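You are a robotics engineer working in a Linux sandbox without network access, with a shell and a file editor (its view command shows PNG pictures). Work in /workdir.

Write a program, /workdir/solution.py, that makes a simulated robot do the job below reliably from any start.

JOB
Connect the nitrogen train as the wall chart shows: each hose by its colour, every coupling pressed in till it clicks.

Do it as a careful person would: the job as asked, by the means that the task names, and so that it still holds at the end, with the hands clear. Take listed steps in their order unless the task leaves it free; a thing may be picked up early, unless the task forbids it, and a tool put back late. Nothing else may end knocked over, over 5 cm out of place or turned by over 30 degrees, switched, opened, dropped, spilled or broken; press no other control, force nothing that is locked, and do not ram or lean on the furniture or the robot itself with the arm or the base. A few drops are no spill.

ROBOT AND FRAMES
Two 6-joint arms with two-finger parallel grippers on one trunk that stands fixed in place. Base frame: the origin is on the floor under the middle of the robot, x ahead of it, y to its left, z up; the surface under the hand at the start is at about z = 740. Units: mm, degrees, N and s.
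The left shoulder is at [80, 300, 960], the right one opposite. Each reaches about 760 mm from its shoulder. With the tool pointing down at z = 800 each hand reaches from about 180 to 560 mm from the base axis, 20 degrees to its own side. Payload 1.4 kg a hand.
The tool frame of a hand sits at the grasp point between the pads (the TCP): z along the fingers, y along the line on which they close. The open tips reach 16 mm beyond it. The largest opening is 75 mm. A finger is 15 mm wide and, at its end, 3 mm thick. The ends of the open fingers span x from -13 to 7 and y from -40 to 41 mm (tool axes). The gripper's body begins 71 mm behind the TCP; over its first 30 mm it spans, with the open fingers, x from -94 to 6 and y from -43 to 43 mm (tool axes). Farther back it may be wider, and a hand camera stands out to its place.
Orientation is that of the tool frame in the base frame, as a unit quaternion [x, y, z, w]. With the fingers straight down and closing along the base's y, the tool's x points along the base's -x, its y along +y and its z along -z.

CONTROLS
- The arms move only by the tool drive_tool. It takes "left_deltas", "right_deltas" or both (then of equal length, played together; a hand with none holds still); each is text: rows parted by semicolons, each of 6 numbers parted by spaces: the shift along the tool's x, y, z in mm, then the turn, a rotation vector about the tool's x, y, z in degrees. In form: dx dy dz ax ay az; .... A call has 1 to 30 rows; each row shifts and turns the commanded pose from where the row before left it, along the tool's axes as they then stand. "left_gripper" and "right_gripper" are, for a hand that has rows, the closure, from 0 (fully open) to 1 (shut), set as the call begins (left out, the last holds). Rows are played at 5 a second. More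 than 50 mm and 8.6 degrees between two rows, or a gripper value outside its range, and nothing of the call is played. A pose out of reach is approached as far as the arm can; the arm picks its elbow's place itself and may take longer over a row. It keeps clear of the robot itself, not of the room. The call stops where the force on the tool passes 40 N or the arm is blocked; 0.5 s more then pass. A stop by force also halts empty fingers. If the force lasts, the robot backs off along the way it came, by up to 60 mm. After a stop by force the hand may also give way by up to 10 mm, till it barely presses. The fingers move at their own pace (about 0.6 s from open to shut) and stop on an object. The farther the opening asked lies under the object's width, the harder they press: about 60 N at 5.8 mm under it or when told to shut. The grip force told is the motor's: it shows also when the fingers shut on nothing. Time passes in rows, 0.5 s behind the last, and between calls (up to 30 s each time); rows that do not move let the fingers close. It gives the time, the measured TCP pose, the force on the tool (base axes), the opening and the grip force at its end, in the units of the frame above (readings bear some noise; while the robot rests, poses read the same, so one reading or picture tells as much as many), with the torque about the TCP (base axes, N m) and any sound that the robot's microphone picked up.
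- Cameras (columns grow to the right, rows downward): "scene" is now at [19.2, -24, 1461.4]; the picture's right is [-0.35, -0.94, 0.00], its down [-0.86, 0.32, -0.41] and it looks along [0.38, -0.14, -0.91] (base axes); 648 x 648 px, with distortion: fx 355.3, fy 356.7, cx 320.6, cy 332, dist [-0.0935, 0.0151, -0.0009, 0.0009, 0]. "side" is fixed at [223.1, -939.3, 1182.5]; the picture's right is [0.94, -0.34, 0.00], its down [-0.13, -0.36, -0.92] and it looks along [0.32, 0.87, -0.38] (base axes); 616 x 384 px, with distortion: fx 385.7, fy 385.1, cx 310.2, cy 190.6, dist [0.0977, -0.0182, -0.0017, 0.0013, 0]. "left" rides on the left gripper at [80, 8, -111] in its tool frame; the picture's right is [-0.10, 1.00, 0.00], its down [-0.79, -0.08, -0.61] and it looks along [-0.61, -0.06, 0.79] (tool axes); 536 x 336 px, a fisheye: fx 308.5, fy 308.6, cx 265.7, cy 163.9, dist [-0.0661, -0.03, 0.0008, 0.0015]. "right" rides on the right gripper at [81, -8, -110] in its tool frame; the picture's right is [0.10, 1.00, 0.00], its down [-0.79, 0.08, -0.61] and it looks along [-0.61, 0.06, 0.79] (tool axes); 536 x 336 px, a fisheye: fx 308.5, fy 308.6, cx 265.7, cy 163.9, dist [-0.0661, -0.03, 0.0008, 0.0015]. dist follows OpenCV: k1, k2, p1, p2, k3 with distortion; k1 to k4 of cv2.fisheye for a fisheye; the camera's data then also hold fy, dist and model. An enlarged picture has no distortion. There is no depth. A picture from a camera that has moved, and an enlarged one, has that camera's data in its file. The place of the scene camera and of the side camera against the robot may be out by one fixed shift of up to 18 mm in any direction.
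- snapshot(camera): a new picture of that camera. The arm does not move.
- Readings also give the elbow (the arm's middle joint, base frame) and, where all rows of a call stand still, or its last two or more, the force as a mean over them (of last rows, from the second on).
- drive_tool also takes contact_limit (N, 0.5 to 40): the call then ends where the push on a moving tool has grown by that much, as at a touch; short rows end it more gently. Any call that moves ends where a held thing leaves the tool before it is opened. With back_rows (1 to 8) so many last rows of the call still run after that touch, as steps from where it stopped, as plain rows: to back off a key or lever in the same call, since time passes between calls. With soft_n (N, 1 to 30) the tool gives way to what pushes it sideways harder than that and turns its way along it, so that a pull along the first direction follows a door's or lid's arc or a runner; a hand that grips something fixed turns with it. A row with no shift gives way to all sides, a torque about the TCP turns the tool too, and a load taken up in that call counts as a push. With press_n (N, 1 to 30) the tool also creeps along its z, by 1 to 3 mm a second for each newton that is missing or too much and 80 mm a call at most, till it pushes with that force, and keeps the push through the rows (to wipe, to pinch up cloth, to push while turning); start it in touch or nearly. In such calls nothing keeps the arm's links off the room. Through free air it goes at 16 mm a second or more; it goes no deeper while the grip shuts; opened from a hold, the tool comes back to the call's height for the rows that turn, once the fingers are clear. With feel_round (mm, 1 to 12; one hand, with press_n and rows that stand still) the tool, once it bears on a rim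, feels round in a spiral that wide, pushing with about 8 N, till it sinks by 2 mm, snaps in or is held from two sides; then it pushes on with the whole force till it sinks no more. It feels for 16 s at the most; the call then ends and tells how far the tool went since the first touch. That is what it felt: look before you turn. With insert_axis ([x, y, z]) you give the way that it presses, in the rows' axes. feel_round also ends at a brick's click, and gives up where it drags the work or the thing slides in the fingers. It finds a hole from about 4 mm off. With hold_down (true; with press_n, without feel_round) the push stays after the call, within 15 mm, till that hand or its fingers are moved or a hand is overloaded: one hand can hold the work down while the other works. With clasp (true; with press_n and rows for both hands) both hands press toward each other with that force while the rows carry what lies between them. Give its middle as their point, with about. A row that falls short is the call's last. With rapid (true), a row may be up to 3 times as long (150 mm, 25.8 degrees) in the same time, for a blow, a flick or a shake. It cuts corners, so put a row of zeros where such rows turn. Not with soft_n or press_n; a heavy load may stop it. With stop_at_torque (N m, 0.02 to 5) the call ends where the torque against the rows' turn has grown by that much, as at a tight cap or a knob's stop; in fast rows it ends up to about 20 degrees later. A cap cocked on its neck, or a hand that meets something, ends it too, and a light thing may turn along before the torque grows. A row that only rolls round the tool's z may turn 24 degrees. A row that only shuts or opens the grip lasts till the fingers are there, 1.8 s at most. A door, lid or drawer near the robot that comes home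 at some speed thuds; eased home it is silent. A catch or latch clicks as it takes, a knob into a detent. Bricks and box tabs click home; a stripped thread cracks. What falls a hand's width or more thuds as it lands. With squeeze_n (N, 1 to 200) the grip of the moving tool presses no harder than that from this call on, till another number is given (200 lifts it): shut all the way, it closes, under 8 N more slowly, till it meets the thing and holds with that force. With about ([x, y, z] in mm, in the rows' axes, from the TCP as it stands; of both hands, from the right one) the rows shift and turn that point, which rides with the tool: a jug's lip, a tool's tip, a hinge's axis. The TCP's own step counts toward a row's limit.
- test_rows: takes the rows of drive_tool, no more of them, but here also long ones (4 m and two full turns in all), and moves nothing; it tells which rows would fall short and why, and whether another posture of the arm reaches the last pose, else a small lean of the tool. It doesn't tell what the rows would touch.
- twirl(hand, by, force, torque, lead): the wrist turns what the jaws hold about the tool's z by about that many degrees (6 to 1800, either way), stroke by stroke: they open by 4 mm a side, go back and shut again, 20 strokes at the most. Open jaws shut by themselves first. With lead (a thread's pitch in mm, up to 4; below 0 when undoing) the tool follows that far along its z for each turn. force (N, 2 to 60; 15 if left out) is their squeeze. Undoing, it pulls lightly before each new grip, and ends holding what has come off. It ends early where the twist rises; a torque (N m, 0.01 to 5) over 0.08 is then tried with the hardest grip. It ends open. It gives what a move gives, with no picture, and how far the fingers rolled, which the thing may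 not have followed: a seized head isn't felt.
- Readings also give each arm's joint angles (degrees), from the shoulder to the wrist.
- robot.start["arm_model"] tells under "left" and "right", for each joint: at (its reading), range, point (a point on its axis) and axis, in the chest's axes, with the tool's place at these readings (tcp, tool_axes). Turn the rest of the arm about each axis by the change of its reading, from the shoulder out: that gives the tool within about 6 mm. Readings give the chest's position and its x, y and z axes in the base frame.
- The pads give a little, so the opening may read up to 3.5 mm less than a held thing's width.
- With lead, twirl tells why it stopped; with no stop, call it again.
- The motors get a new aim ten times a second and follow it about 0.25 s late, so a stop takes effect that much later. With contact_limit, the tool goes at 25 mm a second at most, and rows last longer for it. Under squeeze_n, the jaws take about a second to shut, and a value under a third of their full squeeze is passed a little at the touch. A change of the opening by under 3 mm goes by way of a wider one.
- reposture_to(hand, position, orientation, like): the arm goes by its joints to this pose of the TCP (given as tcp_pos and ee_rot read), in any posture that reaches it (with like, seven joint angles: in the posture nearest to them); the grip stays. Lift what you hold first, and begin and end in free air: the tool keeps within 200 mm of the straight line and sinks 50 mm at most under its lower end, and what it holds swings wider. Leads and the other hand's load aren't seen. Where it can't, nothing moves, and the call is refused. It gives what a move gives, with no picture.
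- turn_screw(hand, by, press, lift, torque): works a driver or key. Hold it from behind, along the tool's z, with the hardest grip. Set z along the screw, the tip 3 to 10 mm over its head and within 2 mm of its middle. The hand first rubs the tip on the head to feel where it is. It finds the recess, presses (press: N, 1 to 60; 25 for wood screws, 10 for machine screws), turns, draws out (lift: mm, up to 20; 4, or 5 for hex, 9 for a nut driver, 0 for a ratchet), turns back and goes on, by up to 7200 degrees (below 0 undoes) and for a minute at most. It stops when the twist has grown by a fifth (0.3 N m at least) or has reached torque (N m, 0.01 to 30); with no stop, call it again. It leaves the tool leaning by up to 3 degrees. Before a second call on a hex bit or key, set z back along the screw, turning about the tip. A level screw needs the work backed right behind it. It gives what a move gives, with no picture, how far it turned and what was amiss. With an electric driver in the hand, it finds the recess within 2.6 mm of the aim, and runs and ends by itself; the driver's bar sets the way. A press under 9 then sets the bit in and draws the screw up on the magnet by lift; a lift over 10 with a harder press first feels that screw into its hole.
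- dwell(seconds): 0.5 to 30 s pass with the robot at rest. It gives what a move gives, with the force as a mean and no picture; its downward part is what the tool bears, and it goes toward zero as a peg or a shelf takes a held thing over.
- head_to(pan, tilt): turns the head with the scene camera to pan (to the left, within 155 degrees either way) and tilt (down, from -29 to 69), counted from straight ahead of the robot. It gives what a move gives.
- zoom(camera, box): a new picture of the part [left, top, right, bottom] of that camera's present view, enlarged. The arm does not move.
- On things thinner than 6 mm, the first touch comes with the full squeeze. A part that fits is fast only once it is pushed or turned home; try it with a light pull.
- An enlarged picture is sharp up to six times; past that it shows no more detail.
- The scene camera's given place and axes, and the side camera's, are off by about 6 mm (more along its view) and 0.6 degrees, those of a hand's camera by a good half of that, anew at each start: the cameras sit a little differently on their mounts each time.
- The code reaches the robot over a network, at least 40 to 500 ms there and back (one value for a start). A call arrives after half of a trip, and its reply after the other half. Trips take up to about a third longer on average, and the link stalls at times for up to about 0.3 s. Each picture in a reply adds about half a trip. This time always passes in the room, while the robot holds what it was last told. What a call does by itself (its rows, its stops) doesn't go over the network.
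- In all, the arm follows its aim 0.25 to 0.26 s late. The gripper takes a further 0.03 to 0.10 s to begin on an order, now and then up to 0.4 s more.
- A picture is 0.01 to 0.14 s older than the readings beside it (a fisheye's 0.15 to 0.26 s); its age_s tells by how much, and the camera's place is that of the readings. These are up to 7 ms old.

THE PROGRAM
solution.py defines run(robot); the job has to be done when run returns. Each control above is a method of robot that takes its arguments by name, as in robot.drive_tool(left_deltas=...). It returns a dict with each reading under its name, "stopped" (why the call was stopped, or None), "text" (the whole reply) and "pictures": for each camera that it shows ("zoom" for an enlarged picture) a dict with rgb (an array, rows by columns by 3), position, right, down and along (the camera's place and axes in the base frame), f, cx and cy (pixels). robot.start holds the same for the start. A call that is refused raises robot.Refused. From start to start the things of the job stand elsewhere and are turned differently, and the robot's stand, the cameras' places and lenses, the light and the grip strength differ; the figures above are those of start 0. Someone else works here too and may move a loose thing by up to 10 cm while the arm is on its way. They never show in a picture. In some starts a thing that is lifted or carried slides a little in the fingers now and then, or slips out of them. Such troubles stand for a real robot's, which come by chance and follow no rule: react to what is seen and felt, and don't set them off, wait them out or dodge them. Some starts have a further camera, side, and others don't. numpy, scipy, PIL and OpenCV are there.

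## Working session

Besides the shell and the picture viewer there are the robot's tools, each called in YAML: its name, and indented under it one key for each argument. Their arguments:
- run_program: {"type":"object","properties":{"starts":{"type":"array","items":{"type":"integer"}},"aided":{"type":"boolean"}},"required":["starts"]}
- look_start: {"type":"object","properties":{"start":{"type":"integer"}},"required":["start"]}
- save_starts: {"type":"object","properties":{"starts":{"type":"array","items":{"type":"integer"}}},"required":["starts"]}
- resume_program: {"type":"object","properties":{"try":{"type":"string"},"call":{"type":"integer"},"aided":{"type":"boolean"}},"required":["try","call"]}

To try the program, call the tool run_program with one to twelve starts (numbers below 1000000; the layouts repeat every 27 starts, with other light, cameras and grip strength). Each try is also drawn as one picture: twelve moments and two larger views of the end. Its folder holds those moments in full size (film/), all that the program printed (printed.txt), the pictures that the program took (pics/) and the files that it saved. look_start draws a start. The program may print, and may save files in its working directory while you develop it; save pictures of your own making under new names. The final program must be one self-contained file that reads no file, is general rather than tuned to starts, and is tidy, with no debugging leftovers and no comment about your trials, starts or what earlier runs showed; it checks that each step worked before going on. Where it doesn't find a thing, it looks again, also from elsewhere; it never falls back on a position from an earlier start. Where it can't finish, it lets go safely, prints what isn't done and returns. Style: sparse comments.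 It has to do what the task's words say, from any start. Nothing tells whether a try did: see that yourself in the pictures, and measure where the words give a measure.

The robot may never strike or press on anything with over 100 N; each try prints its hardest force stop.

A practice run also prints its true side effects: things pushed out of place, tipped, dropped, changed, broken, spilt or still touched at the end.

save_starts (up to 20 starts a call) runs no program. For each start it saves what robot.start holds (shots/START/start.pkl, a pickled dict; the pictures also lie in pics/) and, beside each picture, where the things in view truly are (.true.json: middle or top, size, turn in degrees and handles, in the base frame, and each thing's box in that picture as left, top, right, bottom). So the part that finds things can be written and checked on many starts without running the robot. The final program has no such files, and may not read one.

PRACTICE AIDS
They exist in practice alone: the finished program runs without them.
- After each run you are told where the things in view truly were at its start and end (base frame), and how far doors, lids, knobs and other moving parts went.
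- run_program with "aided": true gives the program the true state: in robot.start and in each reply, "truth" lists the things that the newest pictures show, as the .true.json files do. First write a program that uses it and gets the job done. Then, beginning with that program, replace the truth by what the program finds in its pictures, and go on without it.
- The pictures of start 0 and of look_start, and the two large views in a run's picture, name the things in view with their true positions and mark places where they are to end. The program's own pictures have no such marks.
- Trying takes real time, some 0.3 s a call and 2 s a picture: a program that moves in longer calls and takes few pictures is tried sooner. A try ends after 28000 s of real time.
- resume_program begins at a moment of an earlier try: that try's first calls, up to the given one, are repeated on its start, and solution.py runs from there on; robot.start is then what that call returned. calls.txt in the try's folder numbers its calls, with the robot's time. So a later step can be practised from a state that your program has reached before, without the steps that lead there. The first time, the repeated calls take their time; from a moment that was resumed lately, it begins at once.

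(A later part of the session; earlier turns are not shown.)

```bash
cd /workdir && cat src/d_arm.py src/e_hand.py
```

```text
STIFFNESS = np.array([80.0, 80, 80, 10, 10, 10])
FRICTION = np.array([0.28, 0.7, 0.55, 0.55, 0.42, 0.42])
JOINTS, MOST_LOAD = [0, 1, 3, 4, 5, 6], 4.5
SPREAD = np.r_[[3.0] * 6, 20, 20, 8, 5, 5, 6, 3, 3, 6, 0.4, 0.4, 0.4]


def attitude(yaw, tilt):
    """Fingers pointing down, swung forward by tilt towards the heading yaw."""
    return rot([0, 0, yaw]) @ rot([0, 180 - tilt, 0])


class Link:
    """Calls the robot and keeps its newest readings and the sounds it heard."""

    def __init__(self, robot):
        self.robot, self.now, self.sounds = robot, robot.start, []

    def __call__(self, name, **arguments):
        reply = getattr(self.robot, name)(**arguments)
        if "left_tcp_pos" in reply:
            self.now = reply
        if reply.get("heard"):
            self.sounds.append(str(reply["heard"]))
        return reply

    def heard(self, *words):
        return any(word in sound for sound in self.sounds for word in words)

    def snapshot(self, camera):
        return View(self("snapshot", camera=camera)["pictures"][camera])

    def zoom(self, camera, whole, middle, half):
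        half = int(min(half, whole.w / 2, whole.h / 2))
        u, v = (int(np.clip(m, half, size - half)) for m, size in zip(middle, (whole.w, whole.h)))
        return View(self("zoom", camera=camera, box=[u - half, v - half, u + half, v + half])["pictures"]["zoom"])


class Arm:
    """One arm. chain() is the tool's pose as the motors tell it; tool() is the calibrated pose."""

    def __init__(self, link, side):
        self.link, self.side, self.sign = link, side, 1 if side == "left" else -1
        start = link.now
        model = start["arm_model"][side]
        chest = pose(np.array(start["chest axes"]).T, start["chest position"])
        self.zero, self.range = np.array(model["at"])[JOINTS], np.array(model["range"])[JOINTS]
        self.axes = unit(np.array(model["axis"])[JOINTS] @ chest[:3, :3].T)
        self.points = apply(chest, np.array(model["point"])[JOINTS])
        self.twists = np.zeros((6, 4, 4))
        for S, axis, point in zip(self.twists, self.axes, self.points):
            S[:3, :3], S[:3, 3] = np.cross(np.eye(3), axis), np.cross(point, axis)
        self.home = chest @ pose(Rotation.from_matrix(np.array(model["tool_axes"]).T).as_matrix(), model["tcp"])
        self.whole = View(start["pictures"][side])
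        self.given_mount = inv(self.home) @ self.whole.T
        self.errors, self.local, self.verdicts = np.zeros(len(SPREAD)), np.zeros(6), []
        self.rest = np.array([-47.0, -5, 100, 80, 90, 0])
        self.resync()

    def reading(self, name):
        return self.link.now[f"{self.side}_{name}"]

    def read_pose(self):
        return pose(Rotation.from_quat(self.reading("ee_rot")).as_matrix(), self.reading("tcp_pos"))

    def joints(self):
        return self.invert(self.read_pose(), np.array(self.reading("joint angles"))[JOINTS])[0]

    def resync(self):
        self.aim, self.load, self.pull, self.adrift = self.joints(), np.zeros(6), 0.0, True

    def anchor(self):
        """Makes the commanded pose known exactly. The hand has to be in free air."""
        if self.adrift:
            self.resync()
            T = self.chain(self.aim)
            self.link("reposture_to", hand=self.side, position=T[:3, 3].tolist(),
                      orientation=Rotation.from_matrix(T[:3, :3]).as_quat().tolist(), like=self.reading("joint angles"))
            self.adrift = False

    def links(self, q):
        angles = np.radians(q - self.zero)[..., None, None]
        turns = np.eye(4) + np.sin(angles) * self.twists + (1 - np.cos(angles)) * (self.twists @ self.twists)
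        for i in range(1, 6):
            turns[..., i, :, :] = turns[..., i - 1, :, :] @ turns[..., i, :, :]
        return turns

    def chain(self, q):
        return self.links(q)[..., 5, :, :] @ self.home

    def jacobian(self, q):
        """Millimetres and degrees of the tool for each degree of a joint."""
        links = self.links(q)
        axes = np.einsum("ijk,ik->ij", links[:, :3, :3], self.axes)
        points = np.einsum("ijk,ik->ij", links[:, :3, :3], self.points) + links[:, :3, 3]
        return np.vstack([np.radians(np.cross(axes, (links[5] @ self.home)[:3, 3] - points)).T, axes.T])

    def invert(self, T, q):
        for _ in range(25):
            miss = gap(self.chain(q), T)
            if np.abs(miss).max() < 0.005:
                return q, True
            J = self.jacobian(q)
            step = np.linalg.solve(J.T @ J + 1e-3 * np.eye(6), J.T @ miss)
            q = q + step / max(1, np.abs(step).max() / 20)
        return q, False

    def modelled(self, q, errors):
        T = self.chain(q + errors[:6]) @ pose(np.eye(3), errors[9:12])
        T[..., :3, 3] += errors[6:9]
        return T

    def mount(self, errors=None):
        errors = self.errors if errors is None else errors
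        return self.given_mount @ pose(rot(errors[15:18]), errors[12:15])

    def tool(self, q=None):
        return nudged(self.modelled(self.joints() if q is None else q, self.errors), self.local)

    def solve(self, T, near=None, margin=2.0):
        """The joint readings that put the tool at T, or None."""
        T = nudged(T, -self.local - np.r_[self.errors[6:9], 0, 0, 0]) @ pose(np.eye(3), -self.errors[9:12])
        if near is None:
            x, y = T[:2, 3] - self.points[0, :2]
            near = np.array([-self.sign * np.degrees(np.arctan2(y, x)), 15, 125, 30, 90, 0])
        q, found = self.invert(T, near)
        q = q - self.errors[:6]
        return q if found and np.all((q > self.range[:, 0] + margin) & (q < self.range[:, 1] - margin)) else None

    def rows(self, path, start):
        poses = self.chain(np.array([start, *path]))
        steps = [inv(a) @ b for a, b in zip(poses, poses[1:])]
        return "; ".join(" ".join(f"{x:.3f}" for x in [*T[:3, 3], *rotvec(T[:3, :3])]) for T in steps)

    def between(self, a, b, step=40.0, turn=7.0):
        """Joint values from a to b, at most a step and a turn of the tool apart."""
        poses = self.chain(np.linspace(a, b, 9))
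        longest = np.max([np.linalg.norm(gap(A, B).reshape(2, 3), axis=1) for A, B in zip(poses, poses[1:])], 0)
        return list(np.linspace(a, b, 1 + int(np.ceil(8 * max(longest[0] / step, longest[1] / turn, 0.01))))[1:])

    def play(self, waypoints, step=40.0, **options):
        """Commands the joints through the waypoints."""
        path = []
        for q in waypoints:
            q = np.clip(q, self.range[:, 0] + 0.3, self.range[:, 1] - 0.3)
            path += self.between(path[-1] if path else self.aim, q, step)
        for i in range(0, len(path), 30):
            reply = self.link("drive_tool", **{f"{self.side}_deltas": self.rows(path[i:i + 30], self.aim)}, **options)
            self.aim = path[i:i + 30][-1]
            if reply["stopped"] or "out of reach" in reply["text"]:
                self.resync()
                raise Trouble(f"the {self.side} arm: {reply['stopped'] or 'out of reach'}")

    def bending(self, q):
        """The degrees by which each joint yields to a newton along each axis."""
        return np.degrees(np.degrees(self.jacobian(q)[:3].T) / 1000 / STIFFNESS[:, None])

    def weigh(self):
        """Updates how far a load, such as a hose's pull, bends the joints beyond their friction, and its force."""
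        q = self.joints()
        lag = self.aim - q
        self.load = np.clip(self.load, lag - FRICTION, lag + FRICTION)
        self.pull = np.linalg.norm(np.linalg.lstsq(np.vstack([self.bending(q), 0.15 * np.eye(3)]),
                                                   np.r_[self.load, 0, 0, 0], rcond=None)[0])
        self.load *= min(1, MOST_LOAD / max(self.pull, 1e-6))

    def follow(self, path, step=40.0, **options):
        """Plays a path of joint values, leading each joint by its load and friction."""
        path = np.array([self.joints(), *path])
        lead = np.zeros(6)
        aims = []
        for a, b in zip(path, path[1:]):
            lead = np.clip(lead + 5 * (b - a) * FRICTION, -FRICTION, FRICTION)
            aims.append(b + lead + self.load)
        self.play(aims, step, **options)
        self.weigh()

    def straight(self, poses, step):
        """Joint values along straight lines from the tool's pose through the poses."""
        path, T = [self.joints()], self.tool()
        for goal in poses:
            d = gap(T, goal)
            count = int(np.ceil(max(np.linalg.norm(d[:3]) / step, np.linalg.norm(d[3:]) / 6, 0.1)))
            for share in np.linspace(0, 1, count + 1)[1:]:
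                path.append(self.solve(nudged(T, d * share), path[-1], margin=0.0))
                if path[-1] is None:
                    raise Trouble(f"the {self.side} arm can't follow its way")
            T = goal
        return path[1:]

    def move(self, *poses, step=25.0, **options):
        self.follow(self.straight(poses, step), 45.0, **options)

    def haul(self, poses, limit):
        """Moves through the poses stretch by stretch, and goes back if the load pulls harder than the limit."""
        path = [self.joints(), *self.straight(poses, 17)]
        for i in range(1, len(path), 5):
            self.follow(path[i:i + 5], 45.0)
            if self.pull > limit:
                self.load = np.zeros(6)
                self.play(path[i::-1], 25.0)
                raise Trouble("the hose is caught")

    def settle(self, T, tolerance, point=(0, 0, 0), tries=8):
        """Works a point of the tool to its place in T, though the joints stick and slip. Returns the miss."""
        goal, extra = apply(T, point), np.zeros(6)
        for _ in range(tries):
            q = self.joints()
            here = self.tool(q)
            miss = goal - apply(here, point)
            if np.all(np.abs(miss) <= tolerance):
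                break
            J = self.jacobian(q)
            J[:3] += np.radians(np.cross(J[3:].T, here[:3, :3] @ point)).T
            weights = 1 / np.r_[tolerance, 1.5, 1.5, 1.5]
            want = np.r_[miss, gap(here, T)[3:]] * weights
            step = min((self.fewest(J * weights[:, None], want, list(free)) for n in (1, 2, 3)
                        for free in combinations(range(6), n)), key=lambda option: option[0])[1]
            self.play([q + self.load + step + np.sign(step) * (0.8 * FRICTION + extra)])
            self.weigh()
            extra = np.where((step != 0) & ((self.joints() - q) * np.sign(step) < 0.1), extra + 0.1, 0)
        return apply(self.tool(), point) - goal

    @staticmethod
    def fewest(J, want, free):
        """The expected miss and the step when only some joints move, each with its own scatter."""
        step = np.zeros(6)
        step[free] = np.linalg.lstsq(J[:, free], want, rcond=None)[0]
        return np.sum((J @ step - want) ** 2) + np.sum((0.2 * J[:, free]) ** 2), step

    def press(self, *stages):
        """Goes through stages (pose, force): the joints are led by as much as the force will bend them."""
        aims = []
        for T, force in stages:
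            q = self.solve(T, self.joints(), margin=0.0)
            if q is None:
                raise Trouble(f"the {self.side} arm can't reach there")
            aims.append(q + self.load + self.bending(q) @ force)
        self.play(aims, 24.0)

    def aim_here(self):
        """Stops leading the joints, so that the hand stays put when it lets go of its load."""
        if np.abs(self.aim - self.joints()).max() > 1:
            self.play([self.joints()])
        self.load = np.zeros(6)

    def grip(self, opening, **options):
        self.play([self.aim] * 3, **{f"{self.side}_gripper": 1 - opening / 75}, **options)
        return self.reading("gripper_width")

    def spares_robot(self, T):
        """Whether the hand's camera stays clear of the robot's own platform with the tool at T."""
        T = nudged(T, np.array([-6, 0, -4, 0, 0, 0]))
        camera = (T @ self.mount())[::2, 3]
        if camera[0] > 250:
            return True
        for known, clear in self.verdicts:
            if np.all(camera >= known - 1 if clear else camera <= known + 1):
                return clear
        path = [self.solve(raised(T, height)) for height in (120, 50, 0)]
        if any(q is None for q in path):
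            return False
        clear = "fall short" not in self.link("test_rows", **{f"{self.side}_deltas": self.rows(path, self.aim)})["text"]
        self.verdicts.append((camera, clear))
        return clear


def fingertip(views, guess, side):
    """The pixel of a dark finger's tip, from the views that show it against a light ground, or None."""
    u, v = corner = np.round(guess).astype(int) - 22
    crops = np.array([view.rgb[v:v + 48, u:u + 45].max(2) for view in views], np.float32)
    weights = np.maximum(np.percentile(crops[:, 8:32], 40, (1, 2)) / np.percentile(crops[:, -4:], 8, (1, 2)) - 1.3, 0)
    if np.count_nonzero(weights) < 2:
        return None
    area = cv2.resize(np.average(crops, 0, np.minimum(weights, 0.5)), None, fx=4, fy=4, interpolation=cv2.INTER_CUBIC)
    row, column = np.mgrid[-16:40, -36:37]
    wedge = np.float32((row < 0) | (side * column < -10 - 0.1 * row) | (side * column > 4 + 0.75 * row))
    match = cv2.matchTemplate(area, cv2.GaussianBlur(wedge, (0, 0), 2), cv2.TM_CCOEFF_NORMED)
    i, j = np.unravel_index(match.argmax(), match.shape)
    return corner + (np.array([j + 36, i + 18]) - 1.5) / 4 if match[i, j] > 0.85 else None


class Hand(Arm):
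    """An arm that calibrates itself on the port rings and the fingertips that its camera sees."""

    def __init__(self, link, side):
        super().__init__(link, side)
        self.row, self.sightings, self.tips = None, [], None

    def camera(self):
        return self.tool() @ self.mount()

    def snapshot(self):
        view = self.link.snapshot(self.side)
        view.T = self.camera()
        return view

    def zoom(self, point, half):
        """An enlarged picture round a point."""
        view = self.link.zoom(self.side, self.whole, self.whole.project(point, self.camera()), half)
        view.T = self.camera()
        return view

    def rings(self, view, band, least):
        y = apply(inv(self.row.T), view.T[:3, 3])[1]
        return ring_peaks([view], self.row.face(y + 300, PORT_Z + band, 600, 2 * band), least)[0]

    def match(self, spots, reach):
        """Pairs ring sightings with ports, allowing for a common shift along the row."""
        shifts = (spots[:, None] - self.row.ports) @ self.row.left
        best = (0.0, [], [])
        for i, j in np.argwhere(np.abs(shifts) < reach):
            room = 4 + 0.002 * reach * np.abs((spots - spots[i]) @ self.row.left)
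            which, ports = np.nonzero(np.abs(shifts - shifts[i, j]) < room[:, None])
            best = max(best, (len(which) - 0.9 * abs(shifts[i, j]) / reach, which, ports), key=lambda b: b[0])
        return best[1:]

    def refit(self):
        q, ports, pixels = (np.concatenate(part) for part in zip(*self.sightings))

        def misfit(errors):
            mount = self.mount(errors)
            T = self.modelled(q, errors) @ mount
            rings = self.whole.pixels(np.einsum("nij,ni->nj", T[:, :3, :3], ports - T[:, :3, 3])) - pixels
            tips = self.whole.project(self.tips[0], mount) - self.tips[1]
            rings = rings / (1 + (rings ** 2).sum(1, keepdims=True) / 2) ** 0.25
            return np.r_[rings.ravel(), 5 * tips.ravel(), errors / SPREAD]

        fit = least_squares(misfit, self.errors, x_scale=SPREAD)
        self.errors = fit.x
        return np.median(np.abs(fit.fun[:2 * len(q)]))

    def note(self, q, view, spots, reach):
        which, ports = self.match(spots, reach)
        if len(which):
            self.sightings.append((np.tile(q, (len(which), 1)), self.row.ports[ports], view.project(spots[which])))
        return len(which)

    def calibrate(self, shots):
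        """Fits the arm's errors to snapshots, given as (joint readings, view), taken with open fingers."""
        y = self.reading("gripper_width") / 2 + 1.6
        tips = np.array([[7, y, 16], [7, -y, 16]])
        views = [view for _, view in shots]
        pixels = [fingertip(views, self.whole.project(tip, self.given_mount), np.sign(tip[1])) for tip in tips]
        if pixels[0] is None or pixels[1] is None:
            return False
        self.tips, self.errors = (tips, np.array(pixels)), np.zeros(len(SPREAD))
        for band, reach, least, fewest in ((80, 60, 0.72, 3), (35, 20, 0.8, 1)):
            self.sightings = []
            for q, view in shots:
                view.T = self.modelled(q, self.errors) @ self.mount()
                spots = self.rings(view, band, least)
                if len(spots) >= fewest:
                    self.note(q, view, spots, reach)
            if len(self.sightings) < 3:
                return False
            misfit = self.refit()
        return misfit < 1.0 and len(self.sightings) >= 4

    def locate(self):
        """Corrects the tool's pose here by the rings in view."""
        self.local = np.zeros(6)
        view = self.snapshot()
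        spots = self.rings(view, 25, 0.82)
        if self.note(self.joints(), view, spots[np.abs(spots[:, 2] - PORT_Z) < 7], 7):
            self.refit()
            _, ports, pixels = self.sightings[-1]
            T, mount = self.tool(), self.mount()
            self.local = least_squares(
                lambda d: np.r_[(view.project(ports, nudged(T, d) @ mount) - pixels).ravel() / 0.5,
                                d / [1, 1, 1, 0.2, 0.2, 0.2]], self.local, loss="soft_l1").x
            view.T = self.camera()
        return view
```

```bash
cd /workdir && cat src/g_plan.py src/g_plan2.py
```

```text
TILT, APEX, CARRY_Z = 44.0, np.array([7.0, 0, 16]), PORT_Z + 27
SLEEVE, NUT = -3.0, 12.0
FINGER = np.array([[x, 0.0, z] for z in range(16, -72, -8) for x in np.linspace(7, -13 - 0.93 * (16 - z), 2 + (16 - z) // 8)])
BODY = np.array([[x, y, z] for y in (-45, 0, 45) for x, z in
                 ((7, -71), (-45, -71), (-94, -71), (-94, -101), (-125, -150), (-125, -210))]
                + [[x, y, z] for x in (62, 98) for y in (-28, 0, 28) for z in (-96, -126)], float)


def outline(opening):
    """Points on the hand's surface, in the tool's frame."""
    thickness = 3 + 0.3 * (16 - FINGER[:, 2:])
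    return np.vstack([BODY] + [FINGER + [0, side, 0] * (opening / 2 + share * thickness)
                               for side in (1, -1) for share in (0, 1)])


def holding(tilt, turn=0.0):
    """The tool's pose in the level frame of the place that it grasps."""
    R = attitude(turn, tilt)
    lead = 8 * max(0, 1 - (tilt / TILT) ** 2)
    return pose(R, [0, 0, -5.0] - rot([0, 0, turn]) @ [lead, 0, 0] - R @ APEX)


def stiffness(free):
    """A measure of how hard a hose resists a push, so far from the coupling that holds it."""
    return 0.2 + (45 / np.maximum(free, 15)) ** 3


@dataclass
class Grasp:
    """Shut fingers come down at the offset sweep and push hanging hoses aside; they leave by the offset retreat."""

    hand: Hand
    coupling: Coupling
    station: float
    frame: np.ndarray
    tilt: float = TILT
    turn: float = 0.0
    opening: float = 30.0
    cost: float = 0.0
    sweep: complex = None
    retreat: complex = 0j

    def tool(self, offset=0j, height=0.0):
        return self.frame @ shift(offset.real, offset.imag, height) @ holding(self.tilt, self.turn)

    def held(self):
        """The coupling's pose in the tool's frame, once the pads have squared it up."""
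        return inv(self.frame @ holding(self.tilt, 180 * round(self.turn / 180))) @ self.coupling.T

    def on_hose(self):
        return self.station < -COLLAR


class Layout:
    """What one look at the bench tells about the room for the hands."""

    def __init__(self, bench, hoses, wanted):
        self.bench, self.row, self.hoses, self.wanted = bench, bench.row, hoses, wanted
        self.taken = [end.port for hose in hoses.values() for end in hose.ends if end.port is not None]

    def clearance(self, T, opening):
        """The hand's least distance from the boxes, their columns and the couplings in their ports."""
        points = apply(inv(self.row.T) @ T, outline(opening))
        gaps = [np.min(-points[points[:, 2] < 950, 0], initial=99)]
        low = points[points[:, 2] < PORT_Z + 12]
        for y in self.row.y[self.taken]:
            gaps.append(np.min(np.maximum(-low[:, 0] - 38, np.abs(low[:, 1] - y) - 9), initial=99))
        return min(gaps)

    def reaches(self, hand, T, opening):
        return (self.clearance(T, opening) > 4 and hand.solve(T, margin=3) is not None
                and hand.solve(raised(T, 55), margin=3) is not None and hand.spares_robot(T))

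    def serves(self, hand, port):
        return all(hand.solve(self.row.before(port, ahead, up) @ shift(SLEEVE) @ holding(TILT), margin=5) is not None
                   for ahead, up in ((-15, 0), (40, 30)))

    def apart_from(self, end):
        """Each hose with a mask of its points, but for the stretch that follows this end."""
        return [(hose, hose.from_end(end) > 140 if end in hose.ends else np.ones(len(hose.line), bool))
                for hose in self.hoses.values()]

    def obstacles(self, end):
        """A picture of what lies on the bench besides this end."""
        image = np.zeros(self.bench.hoses.shape, np.float32)
        for hose, mask in self.apart_from(end):
            uv = np.int32(8 * self.bench.pixels(flat(hose.points)))
            for i in np.flatnonzero(mask[1:] & mask[:-1] & (hose.points[1:, 2] < 755)):
                cv2.line(image, uv[i], uv[i + 1], 1, 5, shift=3)
            for other in hose.loose:
                if other is not end:
                    corners = apply(other.T, [[-HEX, -8, 0], [COLLAR, -8, 0], [COLLAR, 8, 0], [-HEX, 8, 0]])
                    cv2.fillConvexPoly(image, np.int32(8 * self.bench.pixels(flat(corners))), 2, shift=3)
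        return image

    def clutter(self, image, frames, tilt, opening):
        """The area of other things where the fingers come down and close, for each (x, y, heading)."""
        length, width = 7 if tilt > 35 else 11, opening / 2 + 4.5
        return self.bench.sample(image, frames, patch((-length, length), (-width, width))).mean(1) * 4 * length * width

    def ways_in(self, end, frame, station, opening):
        """Ways past the hoses that hang over a grasp: cost, sweep and retreat."""
        parts = [(hose.points[mask], hose.free[mask]) for hose, mask in self.apart_from(end)]
        points, free = (np.concatenate(part) for part in zip(*parts))
        points, free = flat(apply(inv(frame), points[points[:, 2] >= 755])), free[points[:, 2] >= 755]

        def retreat(start):
            nose = TIP + 8 - station
            over = (points - start)[(np.abs((points - start).imag) < 14) & (np.abs((points - start).real - nose / 2) < nose / 2)]
            return start.imag * 1j + min(start.real, 0) - np.max(nose - over.real, initial=0)

        length, width = 16, opening / 2 + 11
        if not np.any((np.abs(points.real) < length) & (np.abs(points.imag) < width)):
            return [(0.1 * abs(retreat(0j)), None, retreat(0j))]
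        ways = []
        for way in np.exp(1j * np.radians(np.arange(0, 360, 30))):
            lead = next((s for s in range(0, 50, 8) if np.abs(points - 5 - s * way).min() > 16), None)
            if lead is not None:
                turned, depth = points / way, length * abs(way.real) + width * abs(way.imag)
                pushed = ((np.abs(turned.imag) < length * abs(way.imag) + width * abs(way.real))
                          & (turned.real < lead) & (turned.real > -depth))
                push = np.max((turned.real[pushed] + depth) * stiffness(free[pushed]), initial=0)
                ways.append((4 + push + 0.1 * (lead + abs(retreat(lead * way))), lead * way, retreat(lead * way)))
        return sorted(ways, key=lambda option: option[0])[:4]

    def grasps(self, end, hands, stations, tilts, turns, tried):
        """The grasps that look possible, the best first."""
        hose, image, found = self.hoses[end.colour], self.obstacles(end), []
        for station in stations:
            frame = hose.frame(end, station)
            if end.score == 0 and hose.showing_at(flat(frame[:3, 3])) < 0.5:
                continue
            ways = {opening: self.ways_in(end, frame, station, opening) for opening in (15, 22, 25, 32, 36)}
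            for tilt, turn in product(tilts, turns):
                openings = (22, 15) if station < -COLLAR else (32, 25) if turn % 180 == 0 else (36,)
                place = [*frame[:2, 3], np.angle(flat(frame[:3, 0]), deg=True) + turn]
                area, opening = min((self.clutter(image, place, tilt, opening)[0] + 6 * i, opening)
                                    for i, opening in enumerate(openings))
                cost = area + 0.3 * abs(wrap(2 * turn)) + 0.4 * abs(station - SLEEVE) + 0.1 * abs(tilt - TILT)
                found += [Grasp(hand, end, station, frame, tilt, turn, opening,
                                cost + extra - 0.02 * hand.sign * end.place[1], sweep, retreat)
                          for hand in hands for extra, sweep, retreat in ways[opening]]
        for grasp in found:
            misses = [np.linalg.norm(gap(T, grasp.tool()) / [3, 3, 3, 8, 8, 8]) for T in tried
                      if np.linalg.norm(T[:3, 3] - grasp.frame[:3, 3]) < 35]
            grasp.cost += 25 * np.sum(np.exp(-np.square(misses) / 2))
        for grasp in sorted(found, key=lambda g: g.cost):
            stops = [(grasp.tool(offset, height), opening) for offset, height, opening in
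                     ((0j, 0, grasp.opening), (grasp.sweep, 17, 0), (grasp.retreat or None, 4, 15)) if offset is not None]
            if grasp.cost < 150 and all(self.reaches(grasp.hand, *stop) for stop in stops):
                yield grasp


class Planner(Layout):
    """Chooses the next move so that the hoses stay untangled and their loose ends within reach."""

    def __init__(self, bench, hoses, wanted, hands, tried):
        super().__init__(bench, hoses, wanted)
        self.hands, self.tried = hands, tried
        self.open = [colour for colour, hose in hoses.items() if hose.loose]
        self.over = {(a, b): hoses[a].crossings(hoses[b])[0] for a, b in permutations(hoses, 2)}

    def pairs(self, colour):
        """The loose ends of a hose, each with its port."""
        return list(zip(self.hoses[colour].loose, (port for port in self.wanted[colour] if port not in self.taken)))

    def way(self, end, port):
        return np.array([flat(end.place), self.bench.apparent(self.row.before(port, 30)[:3, 3])])

    def crosses(self, end, way, hose):
        """How often an end that takes a way passes over a hose, or in front of its tips."""
        line = hose.line
        if end in hose.ends:
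            line = line[hose.from_end(end) > 120]
        tips = [flat(other.place) + flat(self.row.inward) * np.array([30, 200]) for other in hose.loose if other is not end]
        return sum(len(meetings(way, part)) for part in [line, *tips])

    def twist(self, end, port):
        """The cost of moving this end first, if that would twist its hose."""
        hose = self.hoses[end.colour]
        if len(hose.loose) == 1:
            return 0
        if upper := hose.upper_end():
            return 0 if end is upper else 80
        sign = 1 if end is hose.ends[0] else -1
        room = sign * (self.row.ports[port] - hose.ends[sign > 0].place) @ self.row.left
        return float(np.clip(60 - room, 0, 160)) / 2

    def arch(self, colour):
        """The line of a hose once it is plugged in."""
        if colour in self.hoses and not self.hoses[colour].loose:
            return flat(self.hoses[colour].points)
        a, b = self.row.y[list(self.wanted[colour])]
        angles = np.linspace(0, np.pi, 80)
        across, out = np.sign(np.cos(angles)) * np.abs(np.cos(angles)) ** 0.83, np.abs(np.sin(angles)) ** 0.83
        x, y = -37 - max(40, 219 - 0.51 * abs(a - b)) * out, (a + b + (a - b) * across) / 2
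        return flat(apply(self.row.T, lifted(np.r_[a * 1j - 10, x + 1j * y, b * 1j - 10], 0)))

    def overhang(self, colour, places):
        """How much a hose, once plugged in, will hinder grasps at these places."""
        arch = self.arch(colour)
        free = np.minimum(np.abs(arch - arch[0]), np.abs(arch - arch[-1])) - 27
        return (np.maximum(32 - np.abs(places[:, None] - arch), 0) * stiffness(free + 15)).max(1)

    def hindrance(self, colour, earlier):
        """The cost of plugging a hose after the earlier ones and before the rest."""
        cost = 0
        pairs = sorted(self.pairs(colour), key=lambda pair: self.twist(*pair))
        for weight, (end, port) in zip((1, 0.3), pairs):
            place = flat(end.place)[None]
            cost += weight * sum(self.overhang(other, place)[0] for other in earlier)
            if any(inside(self.arch(other), place, self.row.inward)[0] > -15
                   and not self.wanted[other][0] < port < self.wanted[other][1] for other in earlier):
                y = apply(inv(self.row.T), end.place)[1]
                legs = sum((self.row.y[p] - y) * (self.row.y[p] - self.row.y[port]) < 0
                           for other in earlier for p in self.wanted[other])
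                cost += 10 * max(legs, 1) ** 2
        for other in set(self.open) - earlier - {colour}:
            if self.over[other, colour]:
                cost += 15 + 80 * any(self.crosses(end, self.way(end, port), self.hoses[other]) for end, port in pairs)
        return cost

    def ranking(self):
        """For each open hose, the cost of the best order that begins with it."""
        @cache
        def rest(done):
            return {colour: self.hindrance(colour, done) + min(rest(done | {colour}).values(), default=0)
                    for colour in self.open if colour not in done}

        return rest(frozenset(self.hoses) - set(self.open))

    def for_plugging(self, end, port):
        hands = [hand for hand in self.hands if self.serves(hand, port)]
        stations = (SLEEVE, -6.0, 1.0) if end.score else ()
        return next(self.grasps(end, hands, stations, (TILT,), (0, 18, -18), self.tried), None)

    def for_shifting(self, end, port, loop=None):
        """A grasp, and a place from where the end is easier to plug in, or one inside the loop of another hose."""
        stations = (SLEEVE, NUT) * (end.score > 0) + (-26, -45, -70, -100)
        spots = self.spots(end, port, loop)
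        for grasp in islice(self.grasps(end, self.hands, stations, (TILT, 30, 15, 0), (0, 20, -20, 180), self.tried), 12):
            for T in spots:
                if self.reaches(grasp.hand, T @ inv(grasp.held()), grasp.opening):
                    return grasp, T
        return None

    def spots(self, end, port, loop):
        hose = self.hoses[end.colour]
        turns = (0, 20, -20) if loop is None else (0, 20, -20, 40, -40)
        aside = apply(inv(self.row.T), end.place)[1]
        frames = np.array([[*apply(self.row.T, [-ahead, aside + y, 0])[:2], self.row.yaw + turn]
                           for ahead in range(55, 200, 12) for y in range(-168, 170, 12) for turn in turns])
        places, image = flat(frames), self.obstacles(end)
        way = np.abs(places - flat(end.place))
        cost = (self.clutter(image, frames - [3, 0, 0], TILT, 44) + 0.3 * np.abs(frames[:, 2] - self.row.yaw) + 0.25 * way
                + 0.5 * self.bench.sample(image, frames, patch((-40, TIP), (-8, 8), 2)).mean(1) * 1100
                + 0.08 * np.abs(places - flat(self.row.ports[port])) + 50 * (way < 25))
        partner = hose.ends[end is hose.ends[0]]
        cost += np.maximum(0, np.abs(places - flat(partner.place)) - 230)
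        if loop is None:
            cost += 2 * np.maximum(0, 370 - frames[:, 0])
            cost += sum(self.overhang(colour, places) * (0.3 if colour in self.open else 1)
                        for colour in self.hoses if colour != end.colour)
        else:
            along = np.exp(1j * np.radians(frames[:, 2]))
            depth = np.min([inside(loop.line, places + s * along, self.row.inward) for s in (-35, 0, TIP)], 0)
            cost += 8 * np.maximum(0, 14 - depth) + 1000 * (depth < 0)
        order = np.argsort(cost)[:200]
        for i in order:
            way = np.array([flat(end.place), places[i]])
            cost[i] += 60 * sum(self.crosses(end, way, other) for other in self.hoses.values() if other is not loop)
        hands = [hand for hand in self.hands if self.serves(hand, port)]
        spots = (level([*frames[i, :2], AXIS_Z], frames[i, 2]) for i in order[np.argsort(cost[order])] if cost[i] < 1000)
        return list(islice((T for T in spots if loop or any(self.reaches(hand, T @ shift(SLEEVE) @ holding(TILT), 32)
                                                            for hand in hands)), 25))

    def links(self):
        """The ends that are to be laid into another hose's loop, to free two hoses that are hooked into each other."""
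        for a, b in permutations(self.hoses, 2):
            upper, lower = self.hoses[a], self.hoses[b]
            over, under = upper.crossings(lower)
            if len(over) == len(under) == 1 and upper.loose and lower.loose:
                for end, port in self.pairs(a):
                    lengths = upper.from_end(end)
                    way = np.array([flat(end.place), lower.line[len(lower.line) // 4:-len(lower.line) // 4].mean()])
                    if lengths[over[0]] < lengths[under[0]] and not self.crosses(end, way, upper):
                        yield lengths[over[0]], end, port, lower

    def hooked(self, end, port):
        """Whether this end will be carried over a hose that it runs under."""
        return any(self.over[colour, end.colour] and self.crosses(end, self.way(end, port), hose)
                   for colour, hose in self.hoses.items() if colour != end.colour)

    def threading(self, grasp, port):
        """Poses that lead a coupling nose first past its port, so that its hose runs through without hooking."""
        end = grasp.coupling
        if not (self.hooked(end, port) or grasp.sweep is not None):
            return []
        hose = self.hoses[end.colour]
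        x, y, _ = apply(inv(self.row.T), end.place)
        partner = apply(inv(self.row.T), hose.ends[end is hose.ends[0]].place)[1]
        goal = self.row.y[port]
        sign = np.sign(goal - y)
        if abs(goal - y) < 45:
            return []
        for beyond, turn in ((60, 62), (40, 62), (40, 50), (20, 50), (0, 40), (0, 25)):
            far = goal + sign * np.clip((285 if len(hose.loose) == 1 else 350) - abs(goal - partner), 0, beyond)
            poses = [level(apply(self.row.T, [ahead, aside, CARRY_Z]), self.row.yaw + sign * turn)
                     for ahead, aside in ((np.clip(x, -100, -75), y + 25 * sign), (-75, far))]
            if all(self.clearance(T @ inv(grasp.held()), 15) > 4 and grasp.hand.solve(T @ inv(grasp.held()), margin=4) is not None
                   for T in poses):
                return poses
        return []

    def next_move(self, setbacks):
        """A grasp and its goal, which is a port or a place on the bench; or None."""
        for _, end, port, loop in sorted(self.links(), key=lambda link: link[0]):
            if setbacks[end.colour] < 4 and (plan := self.for_shifting(end, port, loop)):
                return plan
        ranks = self.ranking()
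        for colour in sorted(ranks, key=lambda c: ranks[c] + 25 * setbacks[c] + 100 * len(self.hoses[c].loose)):
            pairs = self.pairs(colour)
            options = [(grasp.cost + self.twist(end, port), grasp, port) for end, port in pairs
                       if (grasp := self.for_plugging(end, port))]
            if min((option[0] for option in options), default=99) > 35:
                options += [(plan[0].cost + self.twist(end, port) + 30, *plan) for end, port in pairs
                            if (plan := self.for_shifting(end, port))]
            if options:
                return min(options, key=lambda option: option[0])[1:]
        return None
```

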